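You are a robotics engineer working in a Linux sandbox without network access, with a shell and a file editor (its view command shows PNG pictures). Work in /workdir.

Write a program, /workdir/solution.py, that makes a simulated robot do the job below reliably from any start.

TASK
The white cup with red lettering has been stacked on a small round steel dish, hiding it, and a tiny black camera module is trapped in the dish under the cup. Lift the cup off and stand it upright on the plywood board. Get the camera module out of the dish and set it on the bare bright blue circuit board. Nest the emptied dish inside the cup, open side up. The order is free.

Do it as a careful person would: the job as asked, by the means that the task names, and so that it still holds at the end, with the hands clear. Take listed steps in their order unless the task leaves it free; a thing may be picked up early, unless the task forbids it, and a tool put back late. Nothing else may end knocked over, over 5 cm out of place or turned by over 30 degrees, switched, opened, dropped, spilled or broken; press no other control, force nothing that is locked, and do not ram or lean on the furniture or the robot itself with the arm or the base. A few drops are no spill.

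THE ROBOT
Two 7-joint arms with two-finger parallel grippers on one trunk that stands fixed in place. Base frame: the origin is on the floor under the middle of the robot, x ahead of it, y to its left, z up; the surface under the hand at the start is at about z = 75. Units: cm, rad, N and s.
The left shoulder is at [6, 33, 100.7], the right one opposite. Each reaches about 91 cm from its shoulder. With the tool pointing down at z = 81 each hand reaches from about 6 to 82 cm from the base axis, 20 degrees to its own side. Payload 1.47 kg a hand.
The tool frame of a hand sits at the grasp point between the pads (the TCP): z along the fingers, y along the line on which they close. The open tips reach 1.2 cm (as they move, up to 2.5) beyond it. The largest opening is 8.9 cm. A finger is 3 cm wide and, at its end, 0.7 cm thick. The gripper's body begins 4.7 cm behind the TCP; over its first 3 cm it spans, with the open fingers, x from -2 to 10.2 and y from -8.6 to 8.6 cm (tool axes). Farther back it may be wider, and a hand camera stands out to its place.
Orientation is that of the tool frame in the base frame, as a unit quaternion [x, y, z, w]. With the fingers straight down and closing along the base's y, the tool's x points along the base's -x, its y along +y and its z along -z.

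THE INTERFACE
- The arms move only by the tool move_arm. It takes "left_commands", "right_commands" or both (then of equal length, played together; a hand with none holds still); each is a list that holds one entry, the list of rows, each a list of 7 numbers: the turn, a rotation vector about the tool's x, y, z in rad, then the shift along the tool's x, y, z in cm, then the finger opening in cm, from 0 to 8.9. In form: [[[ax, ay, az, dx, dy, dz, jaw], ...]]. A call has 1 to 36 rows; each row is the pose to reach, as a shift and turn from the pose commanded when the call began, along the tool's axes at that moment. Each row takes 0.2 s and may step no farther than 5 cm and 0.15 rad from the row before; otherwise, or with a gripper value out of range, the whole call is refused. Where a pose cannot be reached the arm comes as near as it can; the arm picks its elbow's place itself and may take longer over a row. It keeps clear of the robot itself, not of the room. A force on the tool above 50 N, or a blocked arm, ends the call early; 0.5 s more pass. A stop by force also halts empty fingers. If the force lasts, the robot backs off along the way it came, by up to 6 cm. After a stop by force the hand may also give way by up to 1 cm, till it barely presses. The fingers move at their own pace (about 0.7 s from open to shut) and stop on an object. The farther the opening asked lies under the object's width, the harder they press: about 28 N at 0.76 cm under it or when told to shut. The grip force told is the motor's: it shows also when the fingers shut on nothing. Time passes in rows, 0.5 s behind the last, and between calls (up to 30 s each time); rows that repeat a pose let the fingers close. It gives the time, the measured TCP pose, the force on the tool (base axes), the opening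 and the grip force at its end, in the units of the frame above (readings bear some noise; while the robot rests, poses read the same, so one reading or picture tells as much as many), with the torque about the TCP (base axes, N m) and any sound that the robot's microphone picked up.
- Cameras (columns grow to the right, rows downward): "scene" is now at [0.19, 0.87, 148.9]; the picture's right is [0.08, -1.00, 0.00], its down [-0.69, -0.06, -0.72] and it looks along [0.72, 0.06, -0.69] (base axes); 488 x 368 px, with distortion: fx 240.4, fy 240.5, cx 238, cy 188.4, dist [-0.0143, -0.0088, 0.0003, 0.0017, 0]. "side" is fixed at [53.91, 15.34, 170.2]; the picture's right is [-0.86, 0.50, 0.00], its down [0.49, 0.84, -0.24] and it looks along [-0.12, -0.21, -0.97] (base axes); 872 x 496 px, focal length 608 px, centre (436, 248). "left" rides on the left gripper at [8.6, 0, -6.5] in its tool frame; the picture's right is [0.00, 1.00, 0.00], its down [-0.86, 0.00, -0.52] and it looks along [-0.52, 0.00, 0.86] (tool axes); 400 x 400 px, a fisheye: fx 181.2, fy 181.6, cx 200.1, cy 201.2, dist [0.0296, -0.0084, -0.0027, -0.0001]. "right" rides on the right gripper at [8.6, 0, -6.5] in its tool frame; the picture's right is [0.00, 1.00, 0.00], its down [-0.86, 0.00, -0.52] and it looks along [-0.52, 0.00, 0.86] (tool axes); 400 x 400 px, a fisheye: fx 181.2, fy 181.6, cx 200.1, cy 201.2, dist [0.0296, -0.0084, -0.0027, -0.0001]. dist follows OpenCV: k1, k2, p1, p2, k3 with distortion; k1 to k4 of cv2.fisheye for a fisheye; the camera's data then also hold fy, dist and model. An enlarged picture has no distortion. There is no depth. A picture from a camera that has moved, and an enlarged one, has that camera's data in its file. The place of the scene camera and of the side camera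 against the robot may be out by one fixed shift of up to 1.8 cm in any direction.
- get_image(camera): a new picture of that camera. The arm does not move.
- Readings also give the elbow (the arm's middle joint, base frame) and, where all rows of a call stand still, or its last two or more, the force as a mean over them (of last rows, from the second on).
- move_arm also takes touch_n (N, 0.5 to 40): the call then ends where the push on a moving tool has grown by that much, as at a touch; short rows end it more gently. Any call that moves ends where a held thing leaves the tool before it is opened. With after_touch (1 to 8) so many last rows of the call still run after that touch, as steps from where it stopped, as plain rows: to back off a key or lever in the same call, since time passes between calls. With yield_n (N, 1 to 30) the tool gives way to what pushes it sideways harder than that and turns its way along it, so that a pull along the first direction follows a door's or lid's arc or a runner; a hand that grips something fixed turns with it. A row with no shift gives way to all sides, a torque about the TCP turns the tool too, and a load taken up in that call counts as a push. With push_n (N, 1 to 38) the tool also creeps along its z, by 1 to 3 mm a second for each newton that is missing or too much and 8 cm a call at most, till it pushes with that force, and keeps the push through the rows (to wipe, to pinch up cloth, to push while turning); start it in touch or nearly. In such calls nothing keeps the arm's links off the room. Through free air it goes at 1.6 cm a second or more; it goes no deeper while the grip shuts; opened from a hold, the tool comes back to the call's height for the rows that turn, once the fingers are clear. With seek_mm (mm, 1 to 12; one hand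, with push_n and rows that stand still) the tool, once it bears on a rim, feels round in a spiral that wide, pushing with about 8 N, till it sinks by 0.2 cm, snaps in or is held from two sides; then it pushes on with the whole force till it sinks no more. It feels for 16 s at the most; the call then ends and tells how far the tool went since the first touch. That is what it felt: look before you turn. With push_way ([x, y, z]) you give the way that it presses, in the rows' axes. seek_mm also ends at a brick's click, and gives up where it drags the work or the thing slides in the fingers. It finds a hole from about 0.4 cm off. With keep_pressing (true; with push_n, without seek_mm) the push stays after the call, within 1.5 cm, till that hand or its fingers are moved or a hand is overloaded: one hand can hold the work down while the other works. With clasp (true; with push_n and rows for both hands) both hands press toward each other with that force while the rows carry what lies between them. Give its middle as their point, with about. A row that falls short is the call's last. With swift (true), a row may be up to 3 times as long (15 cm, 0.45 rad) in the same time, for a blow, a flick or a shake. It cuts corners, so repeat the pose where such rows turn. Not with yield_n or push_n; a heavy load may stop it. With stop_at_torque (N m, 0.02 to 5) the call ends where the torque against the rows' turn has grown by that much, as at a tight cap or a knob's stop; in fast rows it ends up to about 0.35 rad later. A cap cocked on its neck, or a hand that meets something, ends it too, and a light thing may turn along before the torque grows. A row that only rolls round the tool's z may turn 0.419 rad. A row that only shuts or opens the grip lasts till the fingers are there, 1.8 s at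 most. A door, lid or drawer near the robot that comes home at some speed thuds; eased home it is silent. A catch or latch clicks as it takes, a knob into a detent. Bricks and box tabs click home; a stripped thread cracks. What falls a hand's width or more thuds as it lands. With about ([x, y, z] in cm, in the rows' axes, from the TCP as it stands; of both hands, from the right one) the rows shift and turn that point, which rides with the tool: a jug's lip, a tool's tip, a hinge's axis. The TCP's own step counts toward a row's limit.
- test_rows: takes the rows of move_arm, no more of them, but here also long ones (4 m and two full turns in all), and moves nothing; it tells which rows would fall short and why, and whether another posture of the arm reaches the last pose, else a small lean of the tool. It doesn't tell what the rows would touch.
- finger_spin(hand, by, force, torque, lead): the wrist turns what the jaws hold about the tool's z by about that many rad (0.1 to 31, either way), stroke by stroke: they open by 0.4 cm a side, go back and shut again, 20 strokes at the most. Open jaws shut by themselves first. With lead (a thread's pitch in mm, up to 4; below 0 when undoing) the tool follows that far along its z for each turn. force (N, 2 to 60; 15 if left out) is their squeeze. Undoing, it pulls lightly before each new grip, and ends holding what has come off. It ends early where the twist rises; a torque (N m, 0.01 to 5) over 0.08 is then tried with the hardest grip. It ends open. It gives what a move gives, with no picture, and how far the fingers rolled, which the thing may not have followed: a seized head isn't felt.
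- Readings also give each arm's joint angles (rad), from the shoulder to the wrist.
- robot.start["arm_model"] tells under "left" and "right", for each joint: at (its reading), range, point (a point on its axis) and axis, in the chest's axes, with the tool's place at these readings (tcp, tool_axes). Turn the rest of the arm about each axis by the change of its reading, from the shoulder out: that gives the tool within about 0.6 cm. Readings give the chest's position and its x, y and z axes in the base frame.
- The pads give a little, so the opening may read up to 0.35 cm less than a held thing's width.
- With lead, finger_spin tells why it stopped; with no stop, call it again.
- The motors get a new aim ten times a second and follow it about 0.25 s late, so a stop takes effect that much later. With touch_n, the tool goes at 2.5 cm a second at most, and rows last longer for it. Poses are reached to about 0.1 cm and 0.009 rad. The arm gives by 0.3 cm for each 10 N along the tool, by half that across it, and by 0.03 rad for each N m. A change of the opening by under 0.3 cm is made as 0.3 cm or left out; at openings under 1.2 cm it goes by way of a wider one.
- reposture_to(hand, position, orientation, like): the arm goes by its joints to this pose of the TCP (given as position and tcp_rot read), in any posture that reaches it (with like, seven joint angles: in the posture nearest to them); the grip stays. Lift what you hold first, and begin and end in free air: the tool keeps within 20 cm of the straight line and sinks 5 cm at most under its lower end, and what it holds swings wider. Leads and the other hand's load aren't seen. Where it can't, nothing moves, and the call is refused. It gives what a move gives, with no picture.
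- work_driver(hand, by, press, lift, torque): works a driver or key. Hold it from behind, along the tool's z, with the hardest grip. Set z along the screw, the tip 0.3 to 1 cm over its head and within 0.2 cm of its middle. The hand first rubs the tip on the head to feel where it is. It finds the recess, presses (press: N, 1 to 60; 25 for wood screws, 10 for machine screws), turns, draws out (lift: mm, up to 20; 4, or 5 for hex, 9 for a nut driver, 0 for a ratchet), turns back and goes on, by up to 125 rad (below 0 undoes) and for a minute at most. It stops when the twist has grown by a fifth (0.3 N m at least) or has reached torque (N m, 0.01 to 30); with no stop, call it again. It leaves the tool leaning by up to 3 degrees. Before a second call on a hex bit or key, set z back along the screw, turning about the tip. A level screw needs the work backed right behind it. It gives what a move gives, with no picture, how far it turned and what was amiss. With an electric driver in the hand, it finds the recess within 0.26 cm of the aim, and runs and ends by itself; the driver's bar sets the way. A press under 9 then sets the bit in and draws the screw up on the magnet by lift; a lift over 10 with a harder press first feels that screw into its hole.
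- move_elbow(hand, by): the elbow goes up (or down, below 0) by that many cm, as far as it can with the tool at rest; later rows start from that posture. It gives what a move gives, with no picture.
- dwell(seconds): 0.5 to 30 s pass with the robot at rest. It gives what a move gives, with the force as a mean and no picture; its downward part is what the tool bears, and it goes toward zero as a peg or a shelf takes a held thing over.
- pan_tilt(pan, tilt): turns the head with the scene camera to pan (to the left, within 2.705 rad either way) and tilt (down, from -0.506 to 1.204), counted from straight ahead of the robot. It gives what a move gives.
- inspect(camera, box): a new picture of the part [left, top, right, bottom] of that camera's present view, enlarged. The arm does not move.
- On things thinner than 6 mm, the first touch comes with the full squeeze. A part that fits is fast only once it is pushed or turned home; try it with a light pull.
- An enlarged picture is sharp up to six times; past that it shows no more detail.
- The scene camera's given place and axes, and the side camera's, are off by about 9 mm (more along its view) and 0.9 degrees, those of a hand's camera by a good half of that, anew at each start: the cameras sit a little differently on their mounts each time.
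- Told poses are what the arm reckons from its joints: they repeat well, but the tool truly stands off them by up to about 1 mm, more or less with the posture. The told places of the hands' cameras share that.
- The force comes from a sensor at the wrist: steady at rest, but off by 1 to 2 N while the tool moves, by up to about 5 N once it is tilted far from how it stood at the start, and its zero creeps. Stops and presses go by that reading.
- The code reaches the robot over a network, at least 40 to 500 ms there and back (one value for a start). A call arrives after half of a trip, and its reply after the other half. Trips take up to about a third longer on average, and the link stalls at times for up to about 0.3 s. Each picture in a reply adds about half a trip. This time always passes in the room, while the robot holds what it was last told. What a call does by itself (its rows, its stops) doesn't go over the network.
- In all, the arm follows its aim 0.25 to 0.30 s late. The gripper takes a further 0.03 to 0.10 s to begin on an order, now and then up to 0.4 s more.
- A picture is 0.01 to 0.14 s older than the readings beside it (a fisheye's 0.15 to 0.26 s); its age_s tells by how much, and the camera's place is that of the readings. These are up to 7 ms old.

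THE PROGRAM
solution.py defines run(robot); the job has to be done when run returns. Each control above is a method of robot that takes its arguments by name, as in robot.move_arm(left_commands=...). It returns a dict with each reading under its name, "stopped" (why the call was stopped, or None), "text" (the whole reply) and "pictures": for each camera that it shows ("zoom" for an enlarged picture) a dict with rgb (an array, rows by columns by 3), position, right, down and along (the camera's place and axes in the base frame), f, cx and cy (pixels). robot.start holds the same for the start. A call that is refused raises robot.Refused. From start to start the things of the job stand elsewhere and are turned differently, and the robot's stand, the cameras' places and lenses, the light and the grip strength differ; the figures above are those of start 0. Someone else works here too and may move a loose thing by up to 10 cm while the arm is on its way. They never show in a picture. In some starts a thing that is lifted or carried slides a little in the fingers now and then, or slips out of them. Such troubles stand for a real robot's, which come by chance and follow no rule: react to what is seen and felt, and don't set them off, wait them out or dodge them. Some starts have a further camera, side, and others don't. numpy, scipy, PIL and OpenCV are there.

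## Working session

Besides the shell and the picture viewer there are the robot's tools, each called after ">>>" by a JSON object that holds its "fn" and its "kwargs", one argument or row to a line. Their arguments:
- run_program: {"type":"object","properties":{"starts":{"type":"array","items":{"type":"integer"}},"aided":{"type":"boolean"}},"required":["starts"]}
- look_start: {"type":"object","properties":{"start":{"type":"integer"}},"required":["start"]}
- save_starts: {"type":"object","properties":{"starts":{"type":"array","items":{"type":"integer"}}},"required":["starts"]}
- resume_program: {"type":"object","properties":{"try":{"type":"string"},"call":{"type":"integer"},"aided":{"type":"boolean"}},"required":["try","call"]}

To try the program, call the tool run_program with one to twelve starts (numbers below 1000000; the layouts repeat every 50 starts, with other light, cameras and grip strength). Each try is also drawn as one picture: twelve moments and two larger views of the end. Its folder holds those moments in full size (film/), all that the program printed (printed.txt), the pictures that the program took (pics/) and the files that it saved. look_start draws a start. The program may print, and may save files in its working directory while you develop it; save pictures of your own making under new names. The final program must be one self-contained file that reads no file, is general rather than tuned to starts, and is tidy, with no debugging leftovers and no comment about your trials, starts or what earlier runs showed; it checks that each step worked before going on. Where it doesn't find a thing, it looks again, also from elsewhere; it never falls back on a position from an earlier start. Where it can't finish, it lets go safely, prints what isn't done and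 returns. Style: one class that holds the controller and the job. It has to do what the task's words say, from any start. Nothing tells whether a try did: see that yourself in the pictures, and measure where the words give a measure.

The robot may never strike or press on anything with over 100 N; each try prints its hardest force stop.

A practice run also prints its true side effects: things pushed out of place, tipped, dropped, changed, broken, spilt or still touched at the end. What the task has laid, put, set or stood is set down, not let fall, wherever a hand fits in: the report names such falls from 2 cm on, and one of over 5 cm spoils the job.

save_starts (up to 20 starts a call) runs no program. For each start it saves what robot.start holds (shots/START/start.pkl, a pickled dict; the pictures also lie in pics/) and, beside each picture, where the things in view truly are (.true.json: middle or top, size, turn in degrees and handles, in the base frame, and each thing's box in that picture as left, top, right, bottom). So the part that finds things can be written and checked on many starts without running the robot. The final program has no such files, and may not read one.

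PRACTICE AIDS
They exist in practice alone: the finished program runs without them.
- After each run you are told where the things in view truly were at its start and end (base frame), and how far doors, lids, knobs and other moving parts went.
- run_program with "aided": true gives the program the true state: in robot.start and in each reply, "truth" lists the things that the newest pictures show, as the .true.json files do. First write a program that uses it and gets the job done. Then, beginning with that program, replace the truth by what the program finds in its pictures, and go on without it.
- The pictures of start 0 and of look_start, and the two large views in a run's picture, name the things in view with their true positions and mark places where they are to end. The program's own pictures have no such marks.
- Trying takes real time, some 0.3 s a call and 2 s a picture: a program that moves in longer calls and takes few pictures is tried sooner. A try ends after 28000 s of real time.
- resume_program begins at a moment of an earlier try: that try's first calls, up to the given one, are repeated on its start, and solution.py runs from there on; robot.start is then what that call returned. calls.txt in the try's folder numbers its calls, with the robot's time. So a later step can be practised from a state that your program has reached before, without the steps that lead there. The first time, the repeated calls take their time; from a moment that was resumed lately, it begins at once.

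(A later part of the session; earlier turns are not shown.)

```bash
cd /workdir; cat dev/dbg.py; cat logview.py; cat runs/015_start154/printed.txt
```

```text
import pickle, time, traceback, sys
np.set_printoptions(precision=2, suppress=True, linewidth=200)
class Dev(Job):
    def __init__(s, robot):
        s.truth = {}; s.log = []; s.n = 0
        super().__init__(robot); s.note(robot.start)
    def note(s, r):
        for x in r.get('truth') or []:
            o = s.truth.get(x['name'])
            if o and np.linalg.norm(np.subtract(o['centre'], x['centre'])) > 0.6: print('      truth', x['name'], o['centre'], '->', x['centre'], x.get('tilt'), x.get('yaw'))
            s.truth[x['name']] = x
    def where(s):
        return '/'.join(f.name for f in traceback.extract_stack()[:-2] if f.filename.endswith('solution.py') and f.name not in ('run', 'attempt', 'send', 'move', 'call', 'where'))
    def call(s, control, **a):
        r = super().call(control, **a); s.note(r); s.n += 1; h = s.hand
        if control in ('move_arm', 'reposture_to'):
            q = r[h + '_joint angles']; st = r['stopped'] or ''
            print(f"{s.n} t={r['time_s']} {s.where()} {h[0]} {r[h+'_position']} q={q[0]:.1f},{q[2]:.1f},{q[6]:.1f} F={r[h+'_ft_force']} op={r[h+'_opening']} {'TOUCH' if 'as much as was asked' in st else st[:90]}")
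        return r
    def view(s, picture):
        v = super().view(picture)
        if picture is not s.robot.start['pictures'].get(s.hand):
            s.log.append(dict(tag=s.where(), n=s.n, hand=s.hand, pic=picture, pose=(s.state[s.hand + '_position'], s.state[s.hand + '_tcp_rot']), opening=s.opening(), truth=dict(s.truth), things={k: x.copy() for k, x in s.things.items()}))
        return v
    def spot(s, name, views, centre, half):
        r = super().spot(name, views, centre, half); print(f'   SPOT {s.where()} {name} {r[0]:.2f} {r[1]} #{len(s.log)-1}'); return r
    def fit_circle(s, *a):
        r = super().fit_circle(*a); print(f'   CIRCLE {s.where()} {r[0]:.2f} {r[1]} #{len(s.log)-1}'); return r
    def calibrate(s, views):
        super().calibrate(views); print('   MOUNT', s.mount[s.hand])
    def map_heights(s):
        t = time.process_time(); super().map_heights(); s.maps = getattr(s, 'maps', []) + [np.uint8(s.heights)]; print('   MAP %.1f s' % (time.process_time() - t))
def run(robot):
    s = Dev(robot)
    try: s.run()
    except Exception: print(traceback.format_exc())
    pickle.dump(dict(nominal=s.nominal, mount=s.mount, white=s.white, log=s.log, maps=getattr(s, 'maps', [])), open('log.pkl', 'wb'))
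    print(' ' * 1500)
import sys,pickle,cv2,numpy as np
def tile(ims,n,S):
    out=[]
    for im,t in ims:
        k=S/max(im.shape[:2]); im=cv2.resize(im,None,fx=k,fy=k,interpolation=cv2.INTER_CUBIC if k>1 else cv2.INTER_AREA)
        im=cv2.copyMakeBorder(im,0,S-im.shape[0],0,S-im.shape[1],0)
        cv2.putText(im,t,(3,14),0,0.5,(0,255,255),1); out.append(im)
    while len(out)%n: out.append(out[0]*0)
    return np.vstack([np.hstack(out[i:i+n]) for i in range(0,len(out),n)])
if __name__=='__main__':
    L=pickle.load(open(sys.argv[1]+'/log.pkl','rb'))['log']
    a,b=int(sys.argv[2]),int(sys.argv[3])
    cv2.imwrite('view/a.png',tile([(e['pic']['rgb'][:,:,::-1].copy(),f"{i} {e['tag']} {e['hand']}") for i,e in enumerate(L)][a:b],4,400))
    print(len(L))
1 t=5.6 survey/take/park/travel r [34.03, -41.99, 112.04] q=0.1,-0.3,-0.6 F=[0.1, -0.1, -0.1] op=0.0 
2 t=7.9 survey/travel l [42.98, 25.15, 104.5] q=0.6,-0.4,-2.2 F=[-0.4, -0.2, -0.1] op=0.0 
4 t=10.8 survey/travel l [52.17, 14.63, 100.58] q=0.6,-0.3,-1.2 F=[-0.6, 0.1, -0.4] op=0.0 
6 t=14.5 survey/travel l [61.44, 11.69, 98.54] q=0.7,-0.4,0.1 F=[-0.5, 0.2, -0.2] op=0.0 
8 t=18.2 survey/travel l [47.2, 17.83, 95.55] q=0.8,-0.5,1.6 F=[0.0, -0.3, -0.4] op=0.0 
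   MOUNT [ 0.05  0.14 -0.5  -0.01  0.    0.  ]
10 t=22.8 survey/take/park/travel l [34.02, 42.0, 111.95] q=0.9,-0.7,-0.1 F=[-0.5, 0.2, -0.2] op=0.0 
11 t=24.7 survey/take/park/travel/raise_elbow l [34.0, 42.04, 111.96] q=-0.0,-0.2,-0.6 F=[-0.5, -0.1, -0.4] op=0.0 
12 t=29.2 survey/travel r [42.87, -25.11, 104.54] q=0.7,-0.4,-2.1 F=[0.0, 0.0, 0.1] op=0.0 
14 t=32.1 survey/travel r [52.01, -14.59, 100.58] q=0.7,-0.4,-1.2 F=[0.2, 0.1, 0.1] op=0.0 
16 t=35.8 survey/travel r [61.55, -11.48, 98.68] q=0.7,-0.5,0.0 F=[0.0, 0.1, -0.1] op=0.0 
17 t=37.1 survey/travel/settle r [61.56, -11.59, 98.57] q=0.7,-0.5,0.0 F=[0.1, -0.1, 0.1] op=0.0 
19 t=40.8 survey/travel r [47.32, -17.9, 95.55] q=1.0,-0.6,1.6 F=[0.2, 0.1, 0.0] op=0.0 
20 t=42.4 survey/travel/raise_elbow r [47.29, -17.94, 95.55] q=0.4,-0.0,1.6 F=[0.1, 0.0, 0.0] op=0.0 
   MOUNT [-0.13  0.36 -0.43 -0.01  0.    0.01]
   SPOT survey cup 0.84 [ 51.7 -12.1  86.9   0. ] #7
   SPOT survey plywood 1.19 [41.5  26.3  75.9   1.68] #7
   SPOT survey blue board 0.53 [ 67.3  -10.    75.3    4.56] #7
22 t=49.8 stand_cup/take_hand_for/take/park/travel r [34.04, -41.98, 111.99] q=0.4,-0.5,-0.4 F=[0.1, 0.0, 0.0] op=0.0 
23 t=51.8 stand_cup/locate/sight/hover/travel l [36.66, 33.56, 94.97] q=0.2,-0.2,-0.9 F=[-0.2, -0.3, -0.3] op=3.48 
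   SPOT stand_cup/locate/sight plywood 1.20 [41.5  26.3  75.9   1.68] #8
   SPOT stand_cup/locate/measure plywood 1.19 [41.5  26.43 75.9   1.68] #9
26 t=55.9 stand_cup/locate/sight/hover/travel l [51.73, -3.46, 94.94] q=0.5,0.2,-0.8 F=[-0.3, 0.1, -0.3] op=3.48 
   SPOT stand_cup/locate/sight cup 1.00 [ 51.7  -11.94  86.9    0.  ] #10
   CIRCLE stand_cup/locate/measure 1.00 [ 51.72 -11.96  87.04   0.  ] #11
   MAP 1.0 s
29 t=59.1 stand_cup/travel l [47.16, -11.93, 94.99] q=0.7,0.2,-0.7 F=[-0.6, -0.3, -0.2] op=3.48 
30 t=60.4 stand_cup/travel/settle l [47.3, -11.98, 91.03] q=0.7,0.2,-0.7 F=[-0.1, -0.1, -0.3] op=3.48 
   SPOT stand_cup/approaches/still_there cup 0.85 [ 51.82 -11.96  86.9    0.  ] #12
32 t=63.4 stand_cup/lower l [47.15, -11.99, 87.08] q=0.7,0.2,-0.7 F=[-0.4, 0.0, -0.1] op=3.48 
33 t=65.1 stand_cup/lower l [47.23, -12.0, 86.2] q=0.7,0.2,-0.7 F=[-0.3, -0.1, -0.1] op=3.48 
34 t=66.6 stand_cup/grip/set_jaw l [47.33, -12.01, 86.43] q=0.7,0.2,-0.7 F=[-0.2, -0.1, 2.5] op=0.57 
35 t=67.8 stand_cup/rise l [47.21, -11.95, 87.41] q=0.7,0.2,-0.7 F=[-0.5, 0.1, -1.3] op=0.57 
36 t=69.1 stand_cup/carry l [47.24, -11.99, 87.68] q=0.7,0.2,-0.7 F=[-0.4, -0.2, -1.3] op=0.57 
37 t=75.0 stand_cup/carry/settle l [37.92, 24.03, 87.71] q=0.4,-0.1,-0.7 F=[-0.2, 0.1, -1.2] op=0.52 
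   SPOT stand_cup/approaches/still_there plywood 0.46 [41.67 26.26 75.9   1.68] #13
39 t=77.0 stand_cup/lower l [38.07, 24.02, 86.65] q=0.4,-0.1,-0.7 F=[-0.5, -0.3, -1.1] op=0.52 TOUCH
40 t=78.1 stand_cup/lower l [38.15, 23.99, 86.59] q=0.4,-0.1,-0.7 F=[-0.5, 0.0, -0.3] op=0.52 TOUCH
41 t=79.4 stand_cup/release/set_jaw l [38.15, 23.98, 86.59] q=0.4,-0.1,-0.7 F=[-0.6, 0.1, -0.3] op=2.47 
42 t=81.1 stand_cup/rise l [38.16, 23.96, 95.05] q=0.4,-0.1,-0.7 F=[-0.1, -0.3, -0.3] op=2.47 
43 t=82.7 check_cup/locate/sight/hover/travel l [36.58, 33.66, 94.97] q=0.2,-0.2,-0.9 F=[-0.4, -0.2, -0.1] op=2.47 
   SPOT check_cup/locate/sight plywood 0.76 [41.5  26.43 75.9   1.68] #14
   SPOT check_cup/locate/measure plywood 0.75 [41.5  26.43 75.9   1.68] #15
   SPOT check_cup/locate/sight cup 1.00 [41.51 26.4  86.2   0.  ] #16
   CIRCLE check_cup/locate/measure 1.00 [41.5  26.35 86.5   0.  ] #17
48 t=86.3 set_module/take_hand_for/take/park/travel l [34.04, 42.02, 111.98] q=0.1,-0.2,-0.6 F=[-0.4, -0.3, -0.3] op=2.47 
49 t=89.6 set_module/locate/sight/hover/travel r [63.7, -17.81, 94.93] q=0.6,-0.4,-1.0 F=[0.0, -0.1, 0.0] op=2.21 
   SPOT set_module/locate/sight blue board 0.58 [ 67.45 -10.15  75.3    4.56] #18
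   SPOT set_module/locate/measure blue board 0.65 [ 67.4  -10.32  75.3    4.56] #19
52 t=92.3 set_module/locate/locate/sight/hover/travel r [48.72, -19.93, 94.98] q=0.8,-0.4,-0.9 F=[0.1, 0.1, 0.0] op=2.21 
   SPOT set_module/locate/locate/sight dish 0.97 [ 51.72 -11.96  76.4    0.  ] #20
   CIRCLE set_module/locate/locate/measure 0.97 [ 51.75 -12.14  76.63   0.  ] #21
   SPOT set_module/locate/sight camera module 0.85 [ 51.75 -12.2   76.1    1.52] #22
   SPOT set_module/locate/measure camera module 0.89 [ 51.78 -12.2   76.1    0.  ] #23
   MAP 1.4 s
57 t=98.5 set_module/travel r [51.81, -12.22, 95.02] q=0.8,-0.4,0.4 F=[0.4, -0.2, 0.0] op=2.21 
58 t=100.4 set_module/travel/settle r [51.76, -12.2, 80.07] q=0.8,-0.4,0.3 F=[0.2, -0.2, -0.1] op=2.21 
   SPOT set_module/approaches/still_there/still_there dish 0.88 [ 51.84 -12.06  76.4    0.  ] #24
60 t=102.4 set_module/lower r [51.76, -12.15, 78.73] q=0.8,-0.3,0.3 F=[0.0, 0.2, 0.0] op=2.21 
61 t=104.9 set_module/lower r [51.79, -12.2, 77.93] q=0.8,-0.3,0.3 F=[-0.1, 0.1, 0.5] op=2.21 TOUCH
62 t=106.2 set_module r [51.76, -12.23, 78.03] q=0.8,-0.3,0.3 F=[0.1, 0.0, -0.1] op=2.21 
63 t=107.6 set_module/grip/set_jaw r [51.76, -12.23, 78.03] q=0.8,-0.3,0.3 F=[0.3, 0.0, 0.0] op=1.2 
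64 t=109.1 set_module/rise r [51.7, -12.23, 79.79] q=0.8,-0.4,0.3 F=[0.3, 0.2, -0.1] op=1.2 
65 t=110.6 set_module/carry r [51.76, -12.25, 80.62] q=0.8,-0.4,0.3 F=[0.1, 0.0, -0.1] op=1.2 
66 t=113.7 set_module/carry/settle r [67.23, -10.69, 80.59] q=0.6,-0.4,0.6 F=[0.1, 0.0, -0.2] op=1.2 
   SPOT set_module/approaches/still_there blue board 0.45 [ 67.68 -10.13  75.3    4.5 ] #25
68 t=116.0 set_module/lower r [67.35, -10.78, 78.6] q=0.6,-0.4,0.6 F=[0.2, -0.1, -0.2] op=1.2 
69 t=118.4 set_module/lower r [67.31, -10.76, 77.93] q=0.6,-0.4,0.6 F=[0.3, 0.2, 0.5] op=1.2 TOUCH
70 t=119.7 set_module/release/set_jaw r [67.31, -10.76, 77.92] q=0.6,-0.4,0.6 F=[0.3, 0.0, 0.1] op=2.21 
71 t=121.6 set_module r [67.29, -10.81, 80.4] q=0.6,-0.4,0.6 F=[0.2, 0.0, 0.0] op=2.21 
72 t=123.5 set_module/rise r [67.31, -10.85, 95.05] q=0.6,-0.4,0.7 F=[0.4, 0.2, 0.2] op=2.21 
73 t=127.3 check_module/locate/sight/hover/travel r [63.82, -18.06, 94.95] q=0.4,-0.2,-0.9 F=[0.2, 0.0, -0.2] op=2.21 
   SPOT check_module/locate/sight blue board 0.56 [ 67.4  -10.17  75.3    4.56] #26
   SPOT check_module/locate/measure blue board 0.63 [ 67.45 -10.28  75.3    4.56] #27
77 t=131.7 nest_dish/take_hand_for/take/park/travel r [34.0, -42.07, 112.01] q=0.2,-0.3,-0.6 F=[0.4, 0.0, 0.1] op=2.21 
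78 t=133.7 nest_dish/locate/sight/hover/travel l [36.64, 33.59, 94.97] q=0.2,-0.2,-0.9 F=[-0.1, 0.0, -0.2] op=2.21 
   SPOT nest_dish/locate/sight cup 1.00 [41.5  26.35 86.2   0.  ] #29
   CIRCLE nest_dish/locate/measure 1.00 [41.47 26.39 86.45  0.  ] #30
81 t=137.4 nest_dish/locate/sight/hover/travel l [51.75, -3.49, 95.19] q=0.6,0.1,-0.9 F=[-0.2, 0.0, -0.3] op=2.21 
82 t=138.7 nest_dish/locate/sight/hover/travel/settle l [51.75, -3.38, 94.99] q=0.6,0.1,-0.9 F=[-0.6, -0.3, -0.4] op=2.21 
   SPOT nest_dish/locate/sight dish 0.98 [ 51.75 -11.86  76.4    0.  ] #31
   CIRCLE nest_dish/locate/measure 0.99 [ 51.62 -11.78  76.71   0.  ] #32
   MAP 1.4 s
85 t=142.4 nest_dish/travel l [48.93, -11.79, 95.06] q=0.7,0.1,-0.7 F=[-0.2, -0.1, 0.0] op=2.21 
86 t=144.2 nest_dish/travel/settle l [49.0, -11.86, 80.43] q=0.7,0.1,-0.7 F=[-0.5, 0.1, -0.2] op=2.21 
   SPOT nest_dish/approaches/still_there dish 0.92 [ 51.7  -12.04  76.4    0.  ] #33
88 t=146.3 nest_dish/lower l [48.87, -11.82, 78.99] q=0.7,0.1,-0.7 F=[-0.4, 0.3, -0.3] op=2.21 
89 t=149.2 nest_dish/lower l [48.9, -11.83, 77.91] q=0.7,0.1,-0.7 F=[-0.2, 0.4, 0.2] op=2.21 TOUCH
90 t=150.5 nest_dish l [48.91, -11.83, 77.91] q=0.7,0.1,-0.7 F=[0.0, 0.3, -0.1] op=2.21 
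91 t=151.8 nest_dish/grip/set_jaw l [48.99, -11.88, 78.18] q=0.7,0.1,-0.7 F=[-0.5, 0.7, 3.7] op=0.96 
92 t=154.4 nest_dish/carry l [48.9, -11.83, 82.31] q=0.7,0.1,-0.7 F=[-0.2, 0.0, -0.7] op=0.68 
93 t=158.3 nest_dish/carry/settle l [44.78, 9.73, 82.45] q=0.5,0.0,-0.8 F=[-0.2, 0.2, -0.8] op=0.68 
94 t=161.2 nest_dish/rise l [44.77, 9.8, 94.98] q=0.5,0.1,-0.8 F=[-0.3, -0.1, -0.6] op=0.68 
95 t=164.9 nest_dish/locate/sight/hover/travel l [36.62, 33.6, 95.01] q=0.2,-0.2,-0.9 F=[0.0, 0.3, -0.6] op=0.68 
   SPOT nest_dish/locate/sight cup 1.00 [41.47 26.39 86.2   0.  ] #34
   CIRCLE nest_dish/locate/measure 1.00 [41.48 26.41 86.45  0.  ] #35
98 t=167.5 nest_dish/settle l [40.4, 25.63, 94.0] q=0.3,-0.2,-0.8 F=[-0.5, 0.2, -0.8] op=0.68 
   SPOT nest_dish/approaches/still_there cup 0.78 [41.68 26.41 86.2   0.  ] #36
100 t=173.0 nest_dish/lower l [40.43, 25.71, 84.19] q=0.4,-0.2,-0.8 F=[-0.3, 0.2, -0.5] op=0.68 
101 t=177.0 nest_dish/lower l [40.43, 25.64, 83.02] q=0.4,-0.2,-0.8 F=[-0.1, 0.2, -0.3] op=0.68 TOUCH
102 t=178.3 nest_dish l [40.52, 25.74, 83.25] q=0.4,-0.2,-0.8 F=[-0.5, -0.3, -0.5] op=0.68 
103 t=179.6 nest_dish/release/set_jaw l [40.52, 25.74, 83.25] q=0.4,-0.2,-0.8 F=[-0.4, 0.0, -0.5] op=1.4 
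104 t=181.6 nest_dish l [40.73, 25.83, 85.48] q=0.3,-0.2,-0.8 F=[-0.4, -0.1, -0.4] op=1.4 
105 t=183.3 nest_dish/rise l [40.64, 25.86, 95.04] q=0.3,-0.2,-0.8 F=[-0.5, 0.3, -0.3] op=1.4 
106 t=185.0 check_dish/locate/sight/hover/travel l [36.61, 33.67, 94.94] q=0.2,-0.2,-0.9 F=[0.1, -0.1, -0.4] op=1.4 
   SPOT check_dish/locate/sight cup 1.00 [41.32 26.41 86.2   0.  ] #37
   CIRCLE check_dish/locate/measure 1.00 [41.34 26.36 86.46  0.  ] #38
   CIRCLE check_dish 1.00 [40.81 26.46 77.72  0.  ] #39
   SPOT check_cup/locate/sight plywood 0.75 [41.5  26.43 75.9   1.68] #40
   SPOT check_cup/locate/measure plywood 0.75 [41.5  26.43 75.9   1.68] #41
   SPOT check_cup/locate/sight cup 1.00 [41.34 26.36 86.2   0.  ] #42
   CIRCLE check_cup/locate/measure 1.00 [41.35 26.36 86.46  0.  ] #43
114 t=189.4 check_module/take_hand_for/take/park/travel l [34.0, 41.93, 112.03] q=0.0,-0.2,-0.6 F=[-0.4, 0.0, -0.5] op=1.4 
115 t=192.7 check_module/locate/sight/hover/travel r [63.85, -18.03, 95.0] q=0.4,-0.2,-0.9 F=[0.1, 0.0, 0.1] op=2.21 
   SPOT check_module/locate/sight blue board 0.55 [ 67.45 -10.13  75.3    4.56] #44
   SPOT check_module/locate/measure blue board 0.63 [ 67.45 -10.24  75.3    4.56] #45
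119 t=197.0 check_dish/take_hand_for/take/park/travel r [34.05, -42.11, 111.98] q=0.2,-0.3,-0.6 F=[0.3, 0.0, 0.1] op=2.21 
120 t=198.3 check_dish/take_hand_for/take/park/travel/settle r [34.06, -41.99, 111.98] q=0.2,-0.3,-0.6 F=[0.3, 0.1, 0.1] op=2.21 
121 t=200.3 check_dish/locate/sight/hover/travel l [36.41, 33.61, 95.01] q=0.2,-0.2,-0.9 F=[-0.2, 0.1, -0.5] op=1.4 
   SPOT check_dish/locate/sight cup 1.00 [41.35 26.36 86.2   0.  ] #47
   CIRCLE check_dish/locate/measure 1.00 [41.36 26.35 86.47  0.  ] #48
   CIRCLE check_dish 1.00 [40.83 26.45 77.67  0.  ] #49
125 t=203.3 park/travel l [34.03, 42.04, 111.98] q=0.0,-0.2,-0.6 F=[-0.3, -0.1, -0.5] op=1.4 
Done.
                                                                                                                                                                                                                                                                                                                                                                                                                                                                                                                                                                                                                                                                                                                                                                                                                                                                                                                                                                                                                                                                                                                                                                                                                                                                                                                                                                                                                                                                                                                                                            
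```

```bash
cd /workdir; sed -n 290,625p dev/main.py
```

```text
        angle = np.arctan2(radius, z)
        if view.get("model") == "fisheye":
            scale = angle * np.polyval([*view["dist"][::-1], 1], angle ** 2) / radius
        else:
            scale = 1 / np.maximum(z, 1e-3)
        return view["f"] * scale * x + view["cx"], view.get("fy", view["f"]) * scale * y + view["cy"], angle

    def hidden(self, view, points):
        """Which points the gripper hides from its own camera."""
        to_tool = view["rotation"].as_matrix()
        place = (self.camera(view)[0] - view["tcp"]) @ to_tool
        ray = (points - view["tcp"]) @ to_tool - place
        reach = (PAD - place[0]) / np.minimum(ray[..., 0], -1e-6)
        y, z = np.abs(place[1] + reach * ray[..., 1]), place[2] + reach * ray[..., 2]
        return (z < TIP + 0.3) & (y < view["opening"] / 2 + 1.2 + 1.4 * np.maximum(0, 1 - z))

    def colours(self, view, xy, z, blur=0.7):
        """Balanced logarithmic colours of points on a level plane, and which of them are in sight."""
        points = np.dstack([xy, np.full(xy.shape[:2], z)])
        u, v, angle = self.project(view, points)
        height, width = view["rgb"].shape[:2]
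        seen = (u > 1) & (v > 1) & (u < width - 2) & (v < height - 2) & (angle < 1.1) & ~self.hidden(view, points)
        rgb = cv2.remap(view["rgb"], u.astype(np.float32), v.astype(np.float32), cv2.INTER_LINEAR)
        rgb = cv2.GaussianBlur(rgb, (0, 0), blur) / self.white[view["hand"]] / view["level"]
        return np.log(rgb + 0.03).astype(np.float32), seen

    def balance(self, views):
        """Take the camera's colour cast from the white body of the gripper."""
        body = np.concatenate([view["rgb"][362:385, 150:250].reshape(-1, 3) for view in views])
        body = body[body.max(1) <= max(250, np.percentile(body.max(1), 10))]
        self.white[self.hand] = np.median(body / body.mean(1, keepdims=True), 0)

    def match_table(self, views, window):
        """Pairs of sight lines, in their cameras' axes, that meet the same spot of the table's pattern."""
        cell = 0.15
        xy = self.grid(WORK_AREA[0], (32, 42), cell)
        plans, matches = [], []
        for view in views:
            colours, seen = self.colours(view, xy, TABLE, 1.0)
            place = self.camera(view)[0]
            seen &= self.distance(xy, place) < 1.1 * (place[2] - TABLE)
            grey = colours.mean(-1)
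            grey = np.clip(128 + 180 * (grey - cv2.GaussianBlur(grey, (0, 0), 8)), 0, 255).astype(np.uint8)
            plans.append((view, grey, cv2.erode(seen.astype(np.uint8), np.ones((21, 21)))))
        for i, (view_a, a, seen_a) in enumerate(plans):
            for view_b, b, seen_b in plans[:i]:
                corners = cv2.goodFeaturesToTrack(a, 150, 0.02, 12, mask=seen_a & seen_b, blockSize=9)
                if corners is None:
                    continue
                options = {"winSize": (window, window), "maxLevel": 1}
                there = cv2.calcOpticalFlowPyrLK(a, b, corners, None, **options)[0]
                back, found, error = cv2.calcOpticalFlowPyrLK(b, a, there, None, **options)
                good = (np.linalg.norm(back - corners, axis=-1) < 0.5) & (found > 0) & (error < 20)
                pair = []
                for view, pixels in ((view_a, corners[good]), (view_b, there[good])):
                    place, axes = self.camera(view)
                    points = np.c_[xy[0, 0] + cell * pixels[:, ::-1], np.full(len(pixels), TABLE)]
                    pair.append((view, (points - place) @ axes.T))
                matches.append(pair)
        return matches

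    def calibrate(self, views):
        """Find how the camera really sits on the hand, so that its views of the table agree."""
        def misfit(mount, matches):
            gaps = [mount / [15, 15, 15, 0.3, 0.3, 0.3]]
            for pair in matches:
                hits = []
                for view, rays in pair:
                    place, axes = self.camera(view, mount)
                    rays = rays @ axes
                    hits.append(place[:2] + rays[:, :2] * (TABLE - place[2]) / rays[:, 2:])
                gaps.append((hits[0] - hits[1]).ravel())
            return np.concatenate(gaps)

        self.mount[self.hand] = np.zeros(6)
        for window in (41, 21):
            matches = self.match_table(views, window)
            for scale in (0.3, 0.04):
                fit = least_squares(misfit, self.mount[self.hand], args=(matches,), loss="cauchy", f_scale=scale,
                                    x_scale=[1, 1, 1, 0.02, 0.02, 0.02])
                self.mount[self.hand] = fit.x
        if len(fit.fun) < 150 or np.median(np.abs(fit.fun)) > 0.15:
            raise RuntimeError(f"the views of the {self.hand} camera do not agree")

    # What the things look like

    def grey(self, colours):
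        return self.ramp(np.ptp(colours, axis=-1), 0.26, 0.12)

    def black(self, colours):
        return self.ramp(colours.max(-1), -0.1, -0.35) * self.ramp(np.ptp(colours, axis=-1), 0.22, 0.1)

    def blue(self, colours):
        red, green, blue = np.moveaxis(colours, -1, 0)
        return self.ramp(green - red, 0.3, 0.6) * self.ramp(np.abs(blue - green - 0.33), 0.3, 0.15)

    def cool(self, colours):
        return self.ramp(colours[..., 0] - colours[..., 2], 0.25, 0.08)

    def wood(self, colours):
        red, green, blue = np.moveaxis(colours, -1, 0)
        match = np.exp(-((red - green - 0.41) / 0.13) ** 2 - ((green - blue - 0.31) / 0.11) ** 2)
        return (2 * match - 1) * (1 - self.grey(colours))

    @staticmethod
    def paleness(colours):
        return colours.min(-1) - 1.5 * np.ptp(colours, axis=-1)

    def evidence(self, views, xy, z, measure):
        """A colour measure on a level plane, averaged over views with most weight on the steepest."""
        total, count = 0, 0.01
        for view in views:
            colours, seen = self.colours(view, xy, z)
            place = self.camera(view)[0]
            weight = seen / (1 + (self.distance(xy, place) / (place[2] - z)) ** 2) ** 3
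            total, count = total + weight * measure(colours), count + weight
        return (total / count).astype(np.float32)

    def fit_rectangle(self, evidence, xy, z, size, border):
        """Score and pose of the rectangle with the most evidence inside it and the least around it."""
        cell = xy[1, 0, 0] - xy[0, 0, 0]
        offsets = self.grid(np.zeros(2), np.hypot(*size) / 2 + 1.5 * border, cell)
        fits = []
        for angle in np.radians(np.arange(0, 90 if size[0] == size[1] else 180, 3)):
            inset = self.inset(np.array([0, 0, 0, angle]), size, offsets)
            inner = self.ramp(inset, -cell / 2, cell / 2)
            outer = self.ramp(inset + border, -cell / 2, cell / 2) - inner
            score = cv2.filter2D(np.float32(evidence), -1, np.float32(inner / inner.sum() - outer / outer.sum()),
                                 borderType=cv2.BORDER_CONSTANT)
            best = np.unravel_index(score.argmax(), score.shape)
            fits.append((score[best], np.r_[xy[best], z, angle]))
        return max(fits, key=lambda fit: fit[0])

    def ring_votes(self, view, xy, z, radius):
        """For each middle, the share of a circle's edge that is grey inside and less pale outside."""
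        def shifted(plan, offset):
            return cv2.warpAffine(np.float32(plan), np.c_[np.eye(2), offset[::-1] / cell], plan.shape[::-1],
                                  flags=cv2.INTER_LINEAR | cv2.WARP_INVERSE_MAP)

        cell = xy[1, 0, 0] - xy[0, 0, 0]
        colours, seen = self.colours(view, xy, z)
        pale, grey, gap = self.paleness(colours), self.grey(colours), max(cell, 0.2)
        votes, count = 0, 0
        for way in self.heading(np.arange(36) * np.pi / 18):
            inside, outside = way * (radius - gap), way * (radius + gap)
            visible = shifted(seen, inside) * shifted(seen, outside)
            edge = self.ramp(shifted(pale, inside) - shifted(pale, outside), 0.1, 0.4)
            votes, count = votes + visible * edge * shifted(grey, inside), count + visible
        return votes / np.maximum(count, 24)

    def fit_circle(self, view, pose, radius):
        """Refine a pale circle seen from above: the share of its edge found, and its pose at the height its size implies."""
        def misfit(circle, points):
            return self.distance(points, circle) - circle[2]

        ways = self.heading(np.arange(90) * np.pi / 45)
        circle = np.r_[pose[:2], radius]
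        for spread in (0.5, 0.25):
            radii = circle[2] + np.linspace(-spread, spread, 41)
            colours, seen = self.colours(view, circle[:2] + ways[:, None] * radii[:, None], pose[2], 0.8)
            fall = -np.gradient(self.paleness(colours), axis=1) * self.grey(np.roll(colours, round(2.5 / spread), 1))
            points = circle[:2] + ways * radii[(fall * seen)[:, 2:-2].argmax(1) + 2, None]
            fit = least_squares(misfit, circle, args=(points,), loss="cauchy", f_scale=0.05)
            circle = fit.x
        place = self.camera(view)[0]
        return np.mean(np.abs(fit.fun) < 0.1), np.r_[place + (np.r_[circle[:2], pose[2]] - place) * radius / circle[2], 0]

    def spot_circle(self, views, xy, radius, heights):
        fits = []
        for z in heights:
            votes = np.sort([self.ring_votes(view, xy, z, radius) for view in views], 0)[-3:].mean(0)
            best = np.unravel_index(votes.argmax(), votes.shape)
            fits.append((votes[best], np.r_[xy[best], z, 0]))
        return max(fits, key=lambda fit: fit[0])

    def spot_board(self, views, xy):
        """The board is blue with grey parts; its direction points to the less blue end."""
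        z, cell = TABLE + HEIGHT[BOARD], xy[1, 0, 0] - xy[0, 0, 0]
        blue = self.evidence(views, xy, z, self.blue)
        near = ndimage.distance_transform_edt(cv2.GaussianBlur(blue, (0, 0), 0.3 / cell) < 0.4) * cell < 3
        score, pose = self.fit_rectangle((blue + near * self.evidence(views, xy, z, self.cool)) / 2, xy, z, SIZE[BOARD], 0.8)
        if np.sum(blue * (self.inset(pose, SIZE[BOARD], xy) > 0) * ((xy - pose[:2]) @ self.heading(pose[3]))) > 0:
            pose[3] += np.pi
        return score, pose

    def spot_module(self, views, xy):
        """The module is a black block that is neither the dish's wall nor something that lay there from the start."""
        def blocks(evidence):
            closed = cv2.morphologyEx(evidence, cv2.MORPH_CLOSE, disc(0.2))
            return cv2.morphologyEx(closed, cv2.MORPH_OPEN, disc(0.7))

        def disc(width):
            return cv2.getStructuringElement(cv2.MORPH_ELLIPSE, (round(width / (xy[1, 0, 0] - xy[0, 0, 0])) | 1,) * 2)

        z, from_dish = TABLE + FLOOR + 0.7, self.distance(xy, self.things[DISH])
        now = self.evidence(views, xy, z, self.black) * (np.abs(from_dish - 2.9) > 0.5)
        before = self.evidence(self.surveyed, xy, TABLE + 0.2, self.black) * (from_dish > RADIUS[DISH])
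        return self.fit_rectangle(blocks(now) * (1 - blocks(before)), xy, z, SIZE[MODULE], 0.3)

    def spot(self, name, views, centre, half):
        """Score and pose of the best match for a thing within a square around a centre."""
        half = half + (RADIUS[name] if name in RADIUS else SIZE[name][0] / 2) + 1
        xy = self.grid(centre, half, min(0.3, np.max(half) / 120))
        if name in RADIUS:
            feet = (0, 0.7, HEIGHT[DISH]) if name == CUP else (-1.2, 0, HEIGHT[PLYWOOD])
            return self.spot_circle(views, xy, RADIUS[name], TABLE + HEIGHT[name] + np.array(feet))
        if name == PLYWOOD:
            z = TABLE + HEIGHT[PLYWOOD]
            return self.fit_rectangle(self.evidence(views, xy, z, self.wood), xy, z, SIZE[PLYWOOD], 1.5)
        return self.spot_board(views, xy) if name == BOARD else self.spot_module(views, xy)

    # Finding the things

    def survey(self):
        """Look the table over with each hand, calibrate its camera and spot the things in plain view."""
        self.surveyed = []
        self.hand = "right"
        for hand in SIDE:
            self.take(hand)
            views = []
            for x, y, height, wrist in SURVEY:
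                place = np.array([x, SIDE[hand] * y, TABLE + height])
                yaw = self.yaw_at(place, wrist)
                self.travel(place - self.orientation(yaw).apply(self.nominal[hand][0]), yaw)
                views.append(self.look())
            self.balance(views)
            self.calibrate(views)
            self.surveyed += views
        self.looks = []
        for name in (CUP, PLYWOOD, BOARD):
            self.things[name] = self.spot(name, self.surveyed, *WORK_AREA)[1]

    def sight(self, name, place):
        """Look for a thing from above a place; gives its pose or None."""
        self.hover(place)
        view, half = (self.zoom(place, 8), 5) if name == MODULE else (self.look(), 13)
        score, pose = self.spot(name, [view], place, half)
        return pose if score > 0.4 else None

    def measure(self, name, pose):
        """Confirm a sighted thing from straight above it; gives its exact pose or None."""
        if self.distance(self.camera(self.looks[-1])[0], pose) > 2.5:
            self.hover(pose)
        if name in RADIUS:
            share, pose = self.fit_circle(self.zoom(pose, RADIUS[name] + 1.5), pose, RADIUS[name])
            return pose if share > 0.6 and abs(pose[2] - HEIGHT[name] - TABLE) < 2.5 else None
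        view = self.look() if name == PLYWOOD else self.zoom(pose, SIZE[name][0] / 2 + 2)
        score, pose = self.spot(name, [view], pose, 1.5)
        return pose if score > 0.45 else None

    def locate(self, name):
        """Find a thing where it was last known, else around there, else anywhere on the table."""
        if name == MODULE and self.module_in_dish():
            self.locate(DISH)
            self.things[MODULE][:2] = self.things[DISH][:2]
        last = self.things[name]
        places = [last] + [last + np.r_[9 * way, 0, 0] for way in self.heading(np.arange(5) * 0.4 * np.pi)]
        if name != MODULE and not self.load:
            places += [np.array([x, y, last[2], 0]) for x, ys in ((34, (-18, 5, 28)), (54, (28, 5, -18)), (74, (-18, 5))) for y in ys]
        for place in places:
            pose = self.sight(name, place)
            pose = None if pose is None else self.measure(name, pose)
            if pose is not None:
                self.things[name] = pose
                return pose
        raise LookupError(f"the {name} is nowhere to be seen")

    def still_there(self, name):
        """A glance from wherever the hand is: has the thing stayed where it was measured?"""
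        if name == MODULE:
            return not self.module_in_dish() or self.still_there(DISH)
        known = self.things[name]
        score, pose = self.spot(name, [self.look()], known, 6)
        turned = abs(np.sin(pose[3] - known[3]))
        return score > 0.25 and turned < 0.12 and self.distance(pose, known) < (1.2 if name == PLYWOOD else 0.8)

    def approaches(self, name):
        """Yield a thing's pose for one approach after another, until it is seen not to have moved meanwhile."""
        for _ in range(ATTEMPTS):
            known = self.things[name].copy()
            yield known
            if self.still_there(name):
                return
            if self.distance(self.locate(name), known) < 0.3:
                yield self.things[name]
                return
        raise RuntimeError(f"the {name} keeps moving")

    # Keeping clear of the other things

    def map_heights(self):
        """Bound how high things stand: space is free along each sight line to a low surface that two views agree on."""
        def blur(plan):
            return cv2.GaussianBlur(plan, (0, 0), 2.2)

        xy, views = self.area, self.surveyed + self.looks
        places = [self.camera(view)[0] for view in views]
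        low = [self.evidence([view], xy, TABLE + HEIGHT[PLYWOOD], self.wood) > 0.3 for view in views]
        low = [ndimage.binary_opening(plan, iterations=3) for plan in low]
        for z in TABLE + np.array([0, 0.4, 0.8, 1.3]):
            plans = []
            for view in views:
                colours, seen = self.colours(view, xy, z, 1.0)
                detail = colours - blur(colours)
                plans.append((detail, blur(np.einsum("ijk,ijk->ij", detail, detail)), seen))
            for i, (a, power_a, seen_a) in enumerate(plans):
                for j, (b, power_b, seen_b) in enumerate(plans[:i]):
                    if 10 < self.distance(places[i], places[j]) < 45:
                        likeness = 2 * blur(np.einsum("ijk,ijk->ij", a, b)) / (power_a + power_b + 3e-4)
                        alike = cv2.morphologyEx(np.uint8(seen_a & seen_b & (likeness > 0.8)), cv2.MORPH_OPEN, np.ones((4, 4))) > 0
                        low[i] |= alike
                        low[j] |= alike
        heights = np.full(xy.shape[:2], 13, np.uint8)
        for height in range(12, 0, -1):
            for place, free in zip(places, low):
                behind = place[:2] + (xy - place[:2]) * (place[2] - TABLE - 0.5) / (place[2] - TABLE - height)
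                heights[self.lookup(free, behind)] = height
        heights[(heights <= 2) | (self.distance(xy, self.things[CUP]) < 10) | (self.distance(xy, self.things[DISH]) < 5)] = 0
        heights = cv2.morphologyEx(heights, cv2.MORPH_OPEN, cv2.getStructuringElement(cv2.MORPH_ELLIPSE, (5, 5)))
        self.heights = TABLE + cv2.dilate(heights, cv2.getStructuringElement(cv2.MORPH_ELLIPSE, (11, 11)))

    def lookup(self, plan, xy):
        cells = (xy[..., :2] - self.area[0, 0]) / (self.area[1, 1] - self.area[0, 0])
        return ndimage.map_coordinates(plan, np.moveaxis(cells, -1, 0), order=0)

    def height_at(self, points):
        heights = np.maximum(self.lookup(self.heights, points), TABLE)
        for name in (PLYWOOD, BOARD):
            heights[self.inset(self.things[name], SIZE[name], points) > -0.7] = self.things[name][2]
        if not self.load or self.load["name"] != CUP:
            heights[self.distance(points, self.things[CUP]) < RADIUS[CUP] + 1] = self.things[CUP][2]
        return heights

    def easiest(self, options, wrist=WRIST):
        """Of some (position, yaw, lean), the one that is in reach, clear of everything and least awkward."""
        def cost(option):
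```

```bash
cd /workdir; ls runs/015_start154; python3 logview.py runs/015_start154 20 40
```

```text
calls.txt
film
film.png
log.pkl
pics
printed.txt
solution.py
50
```

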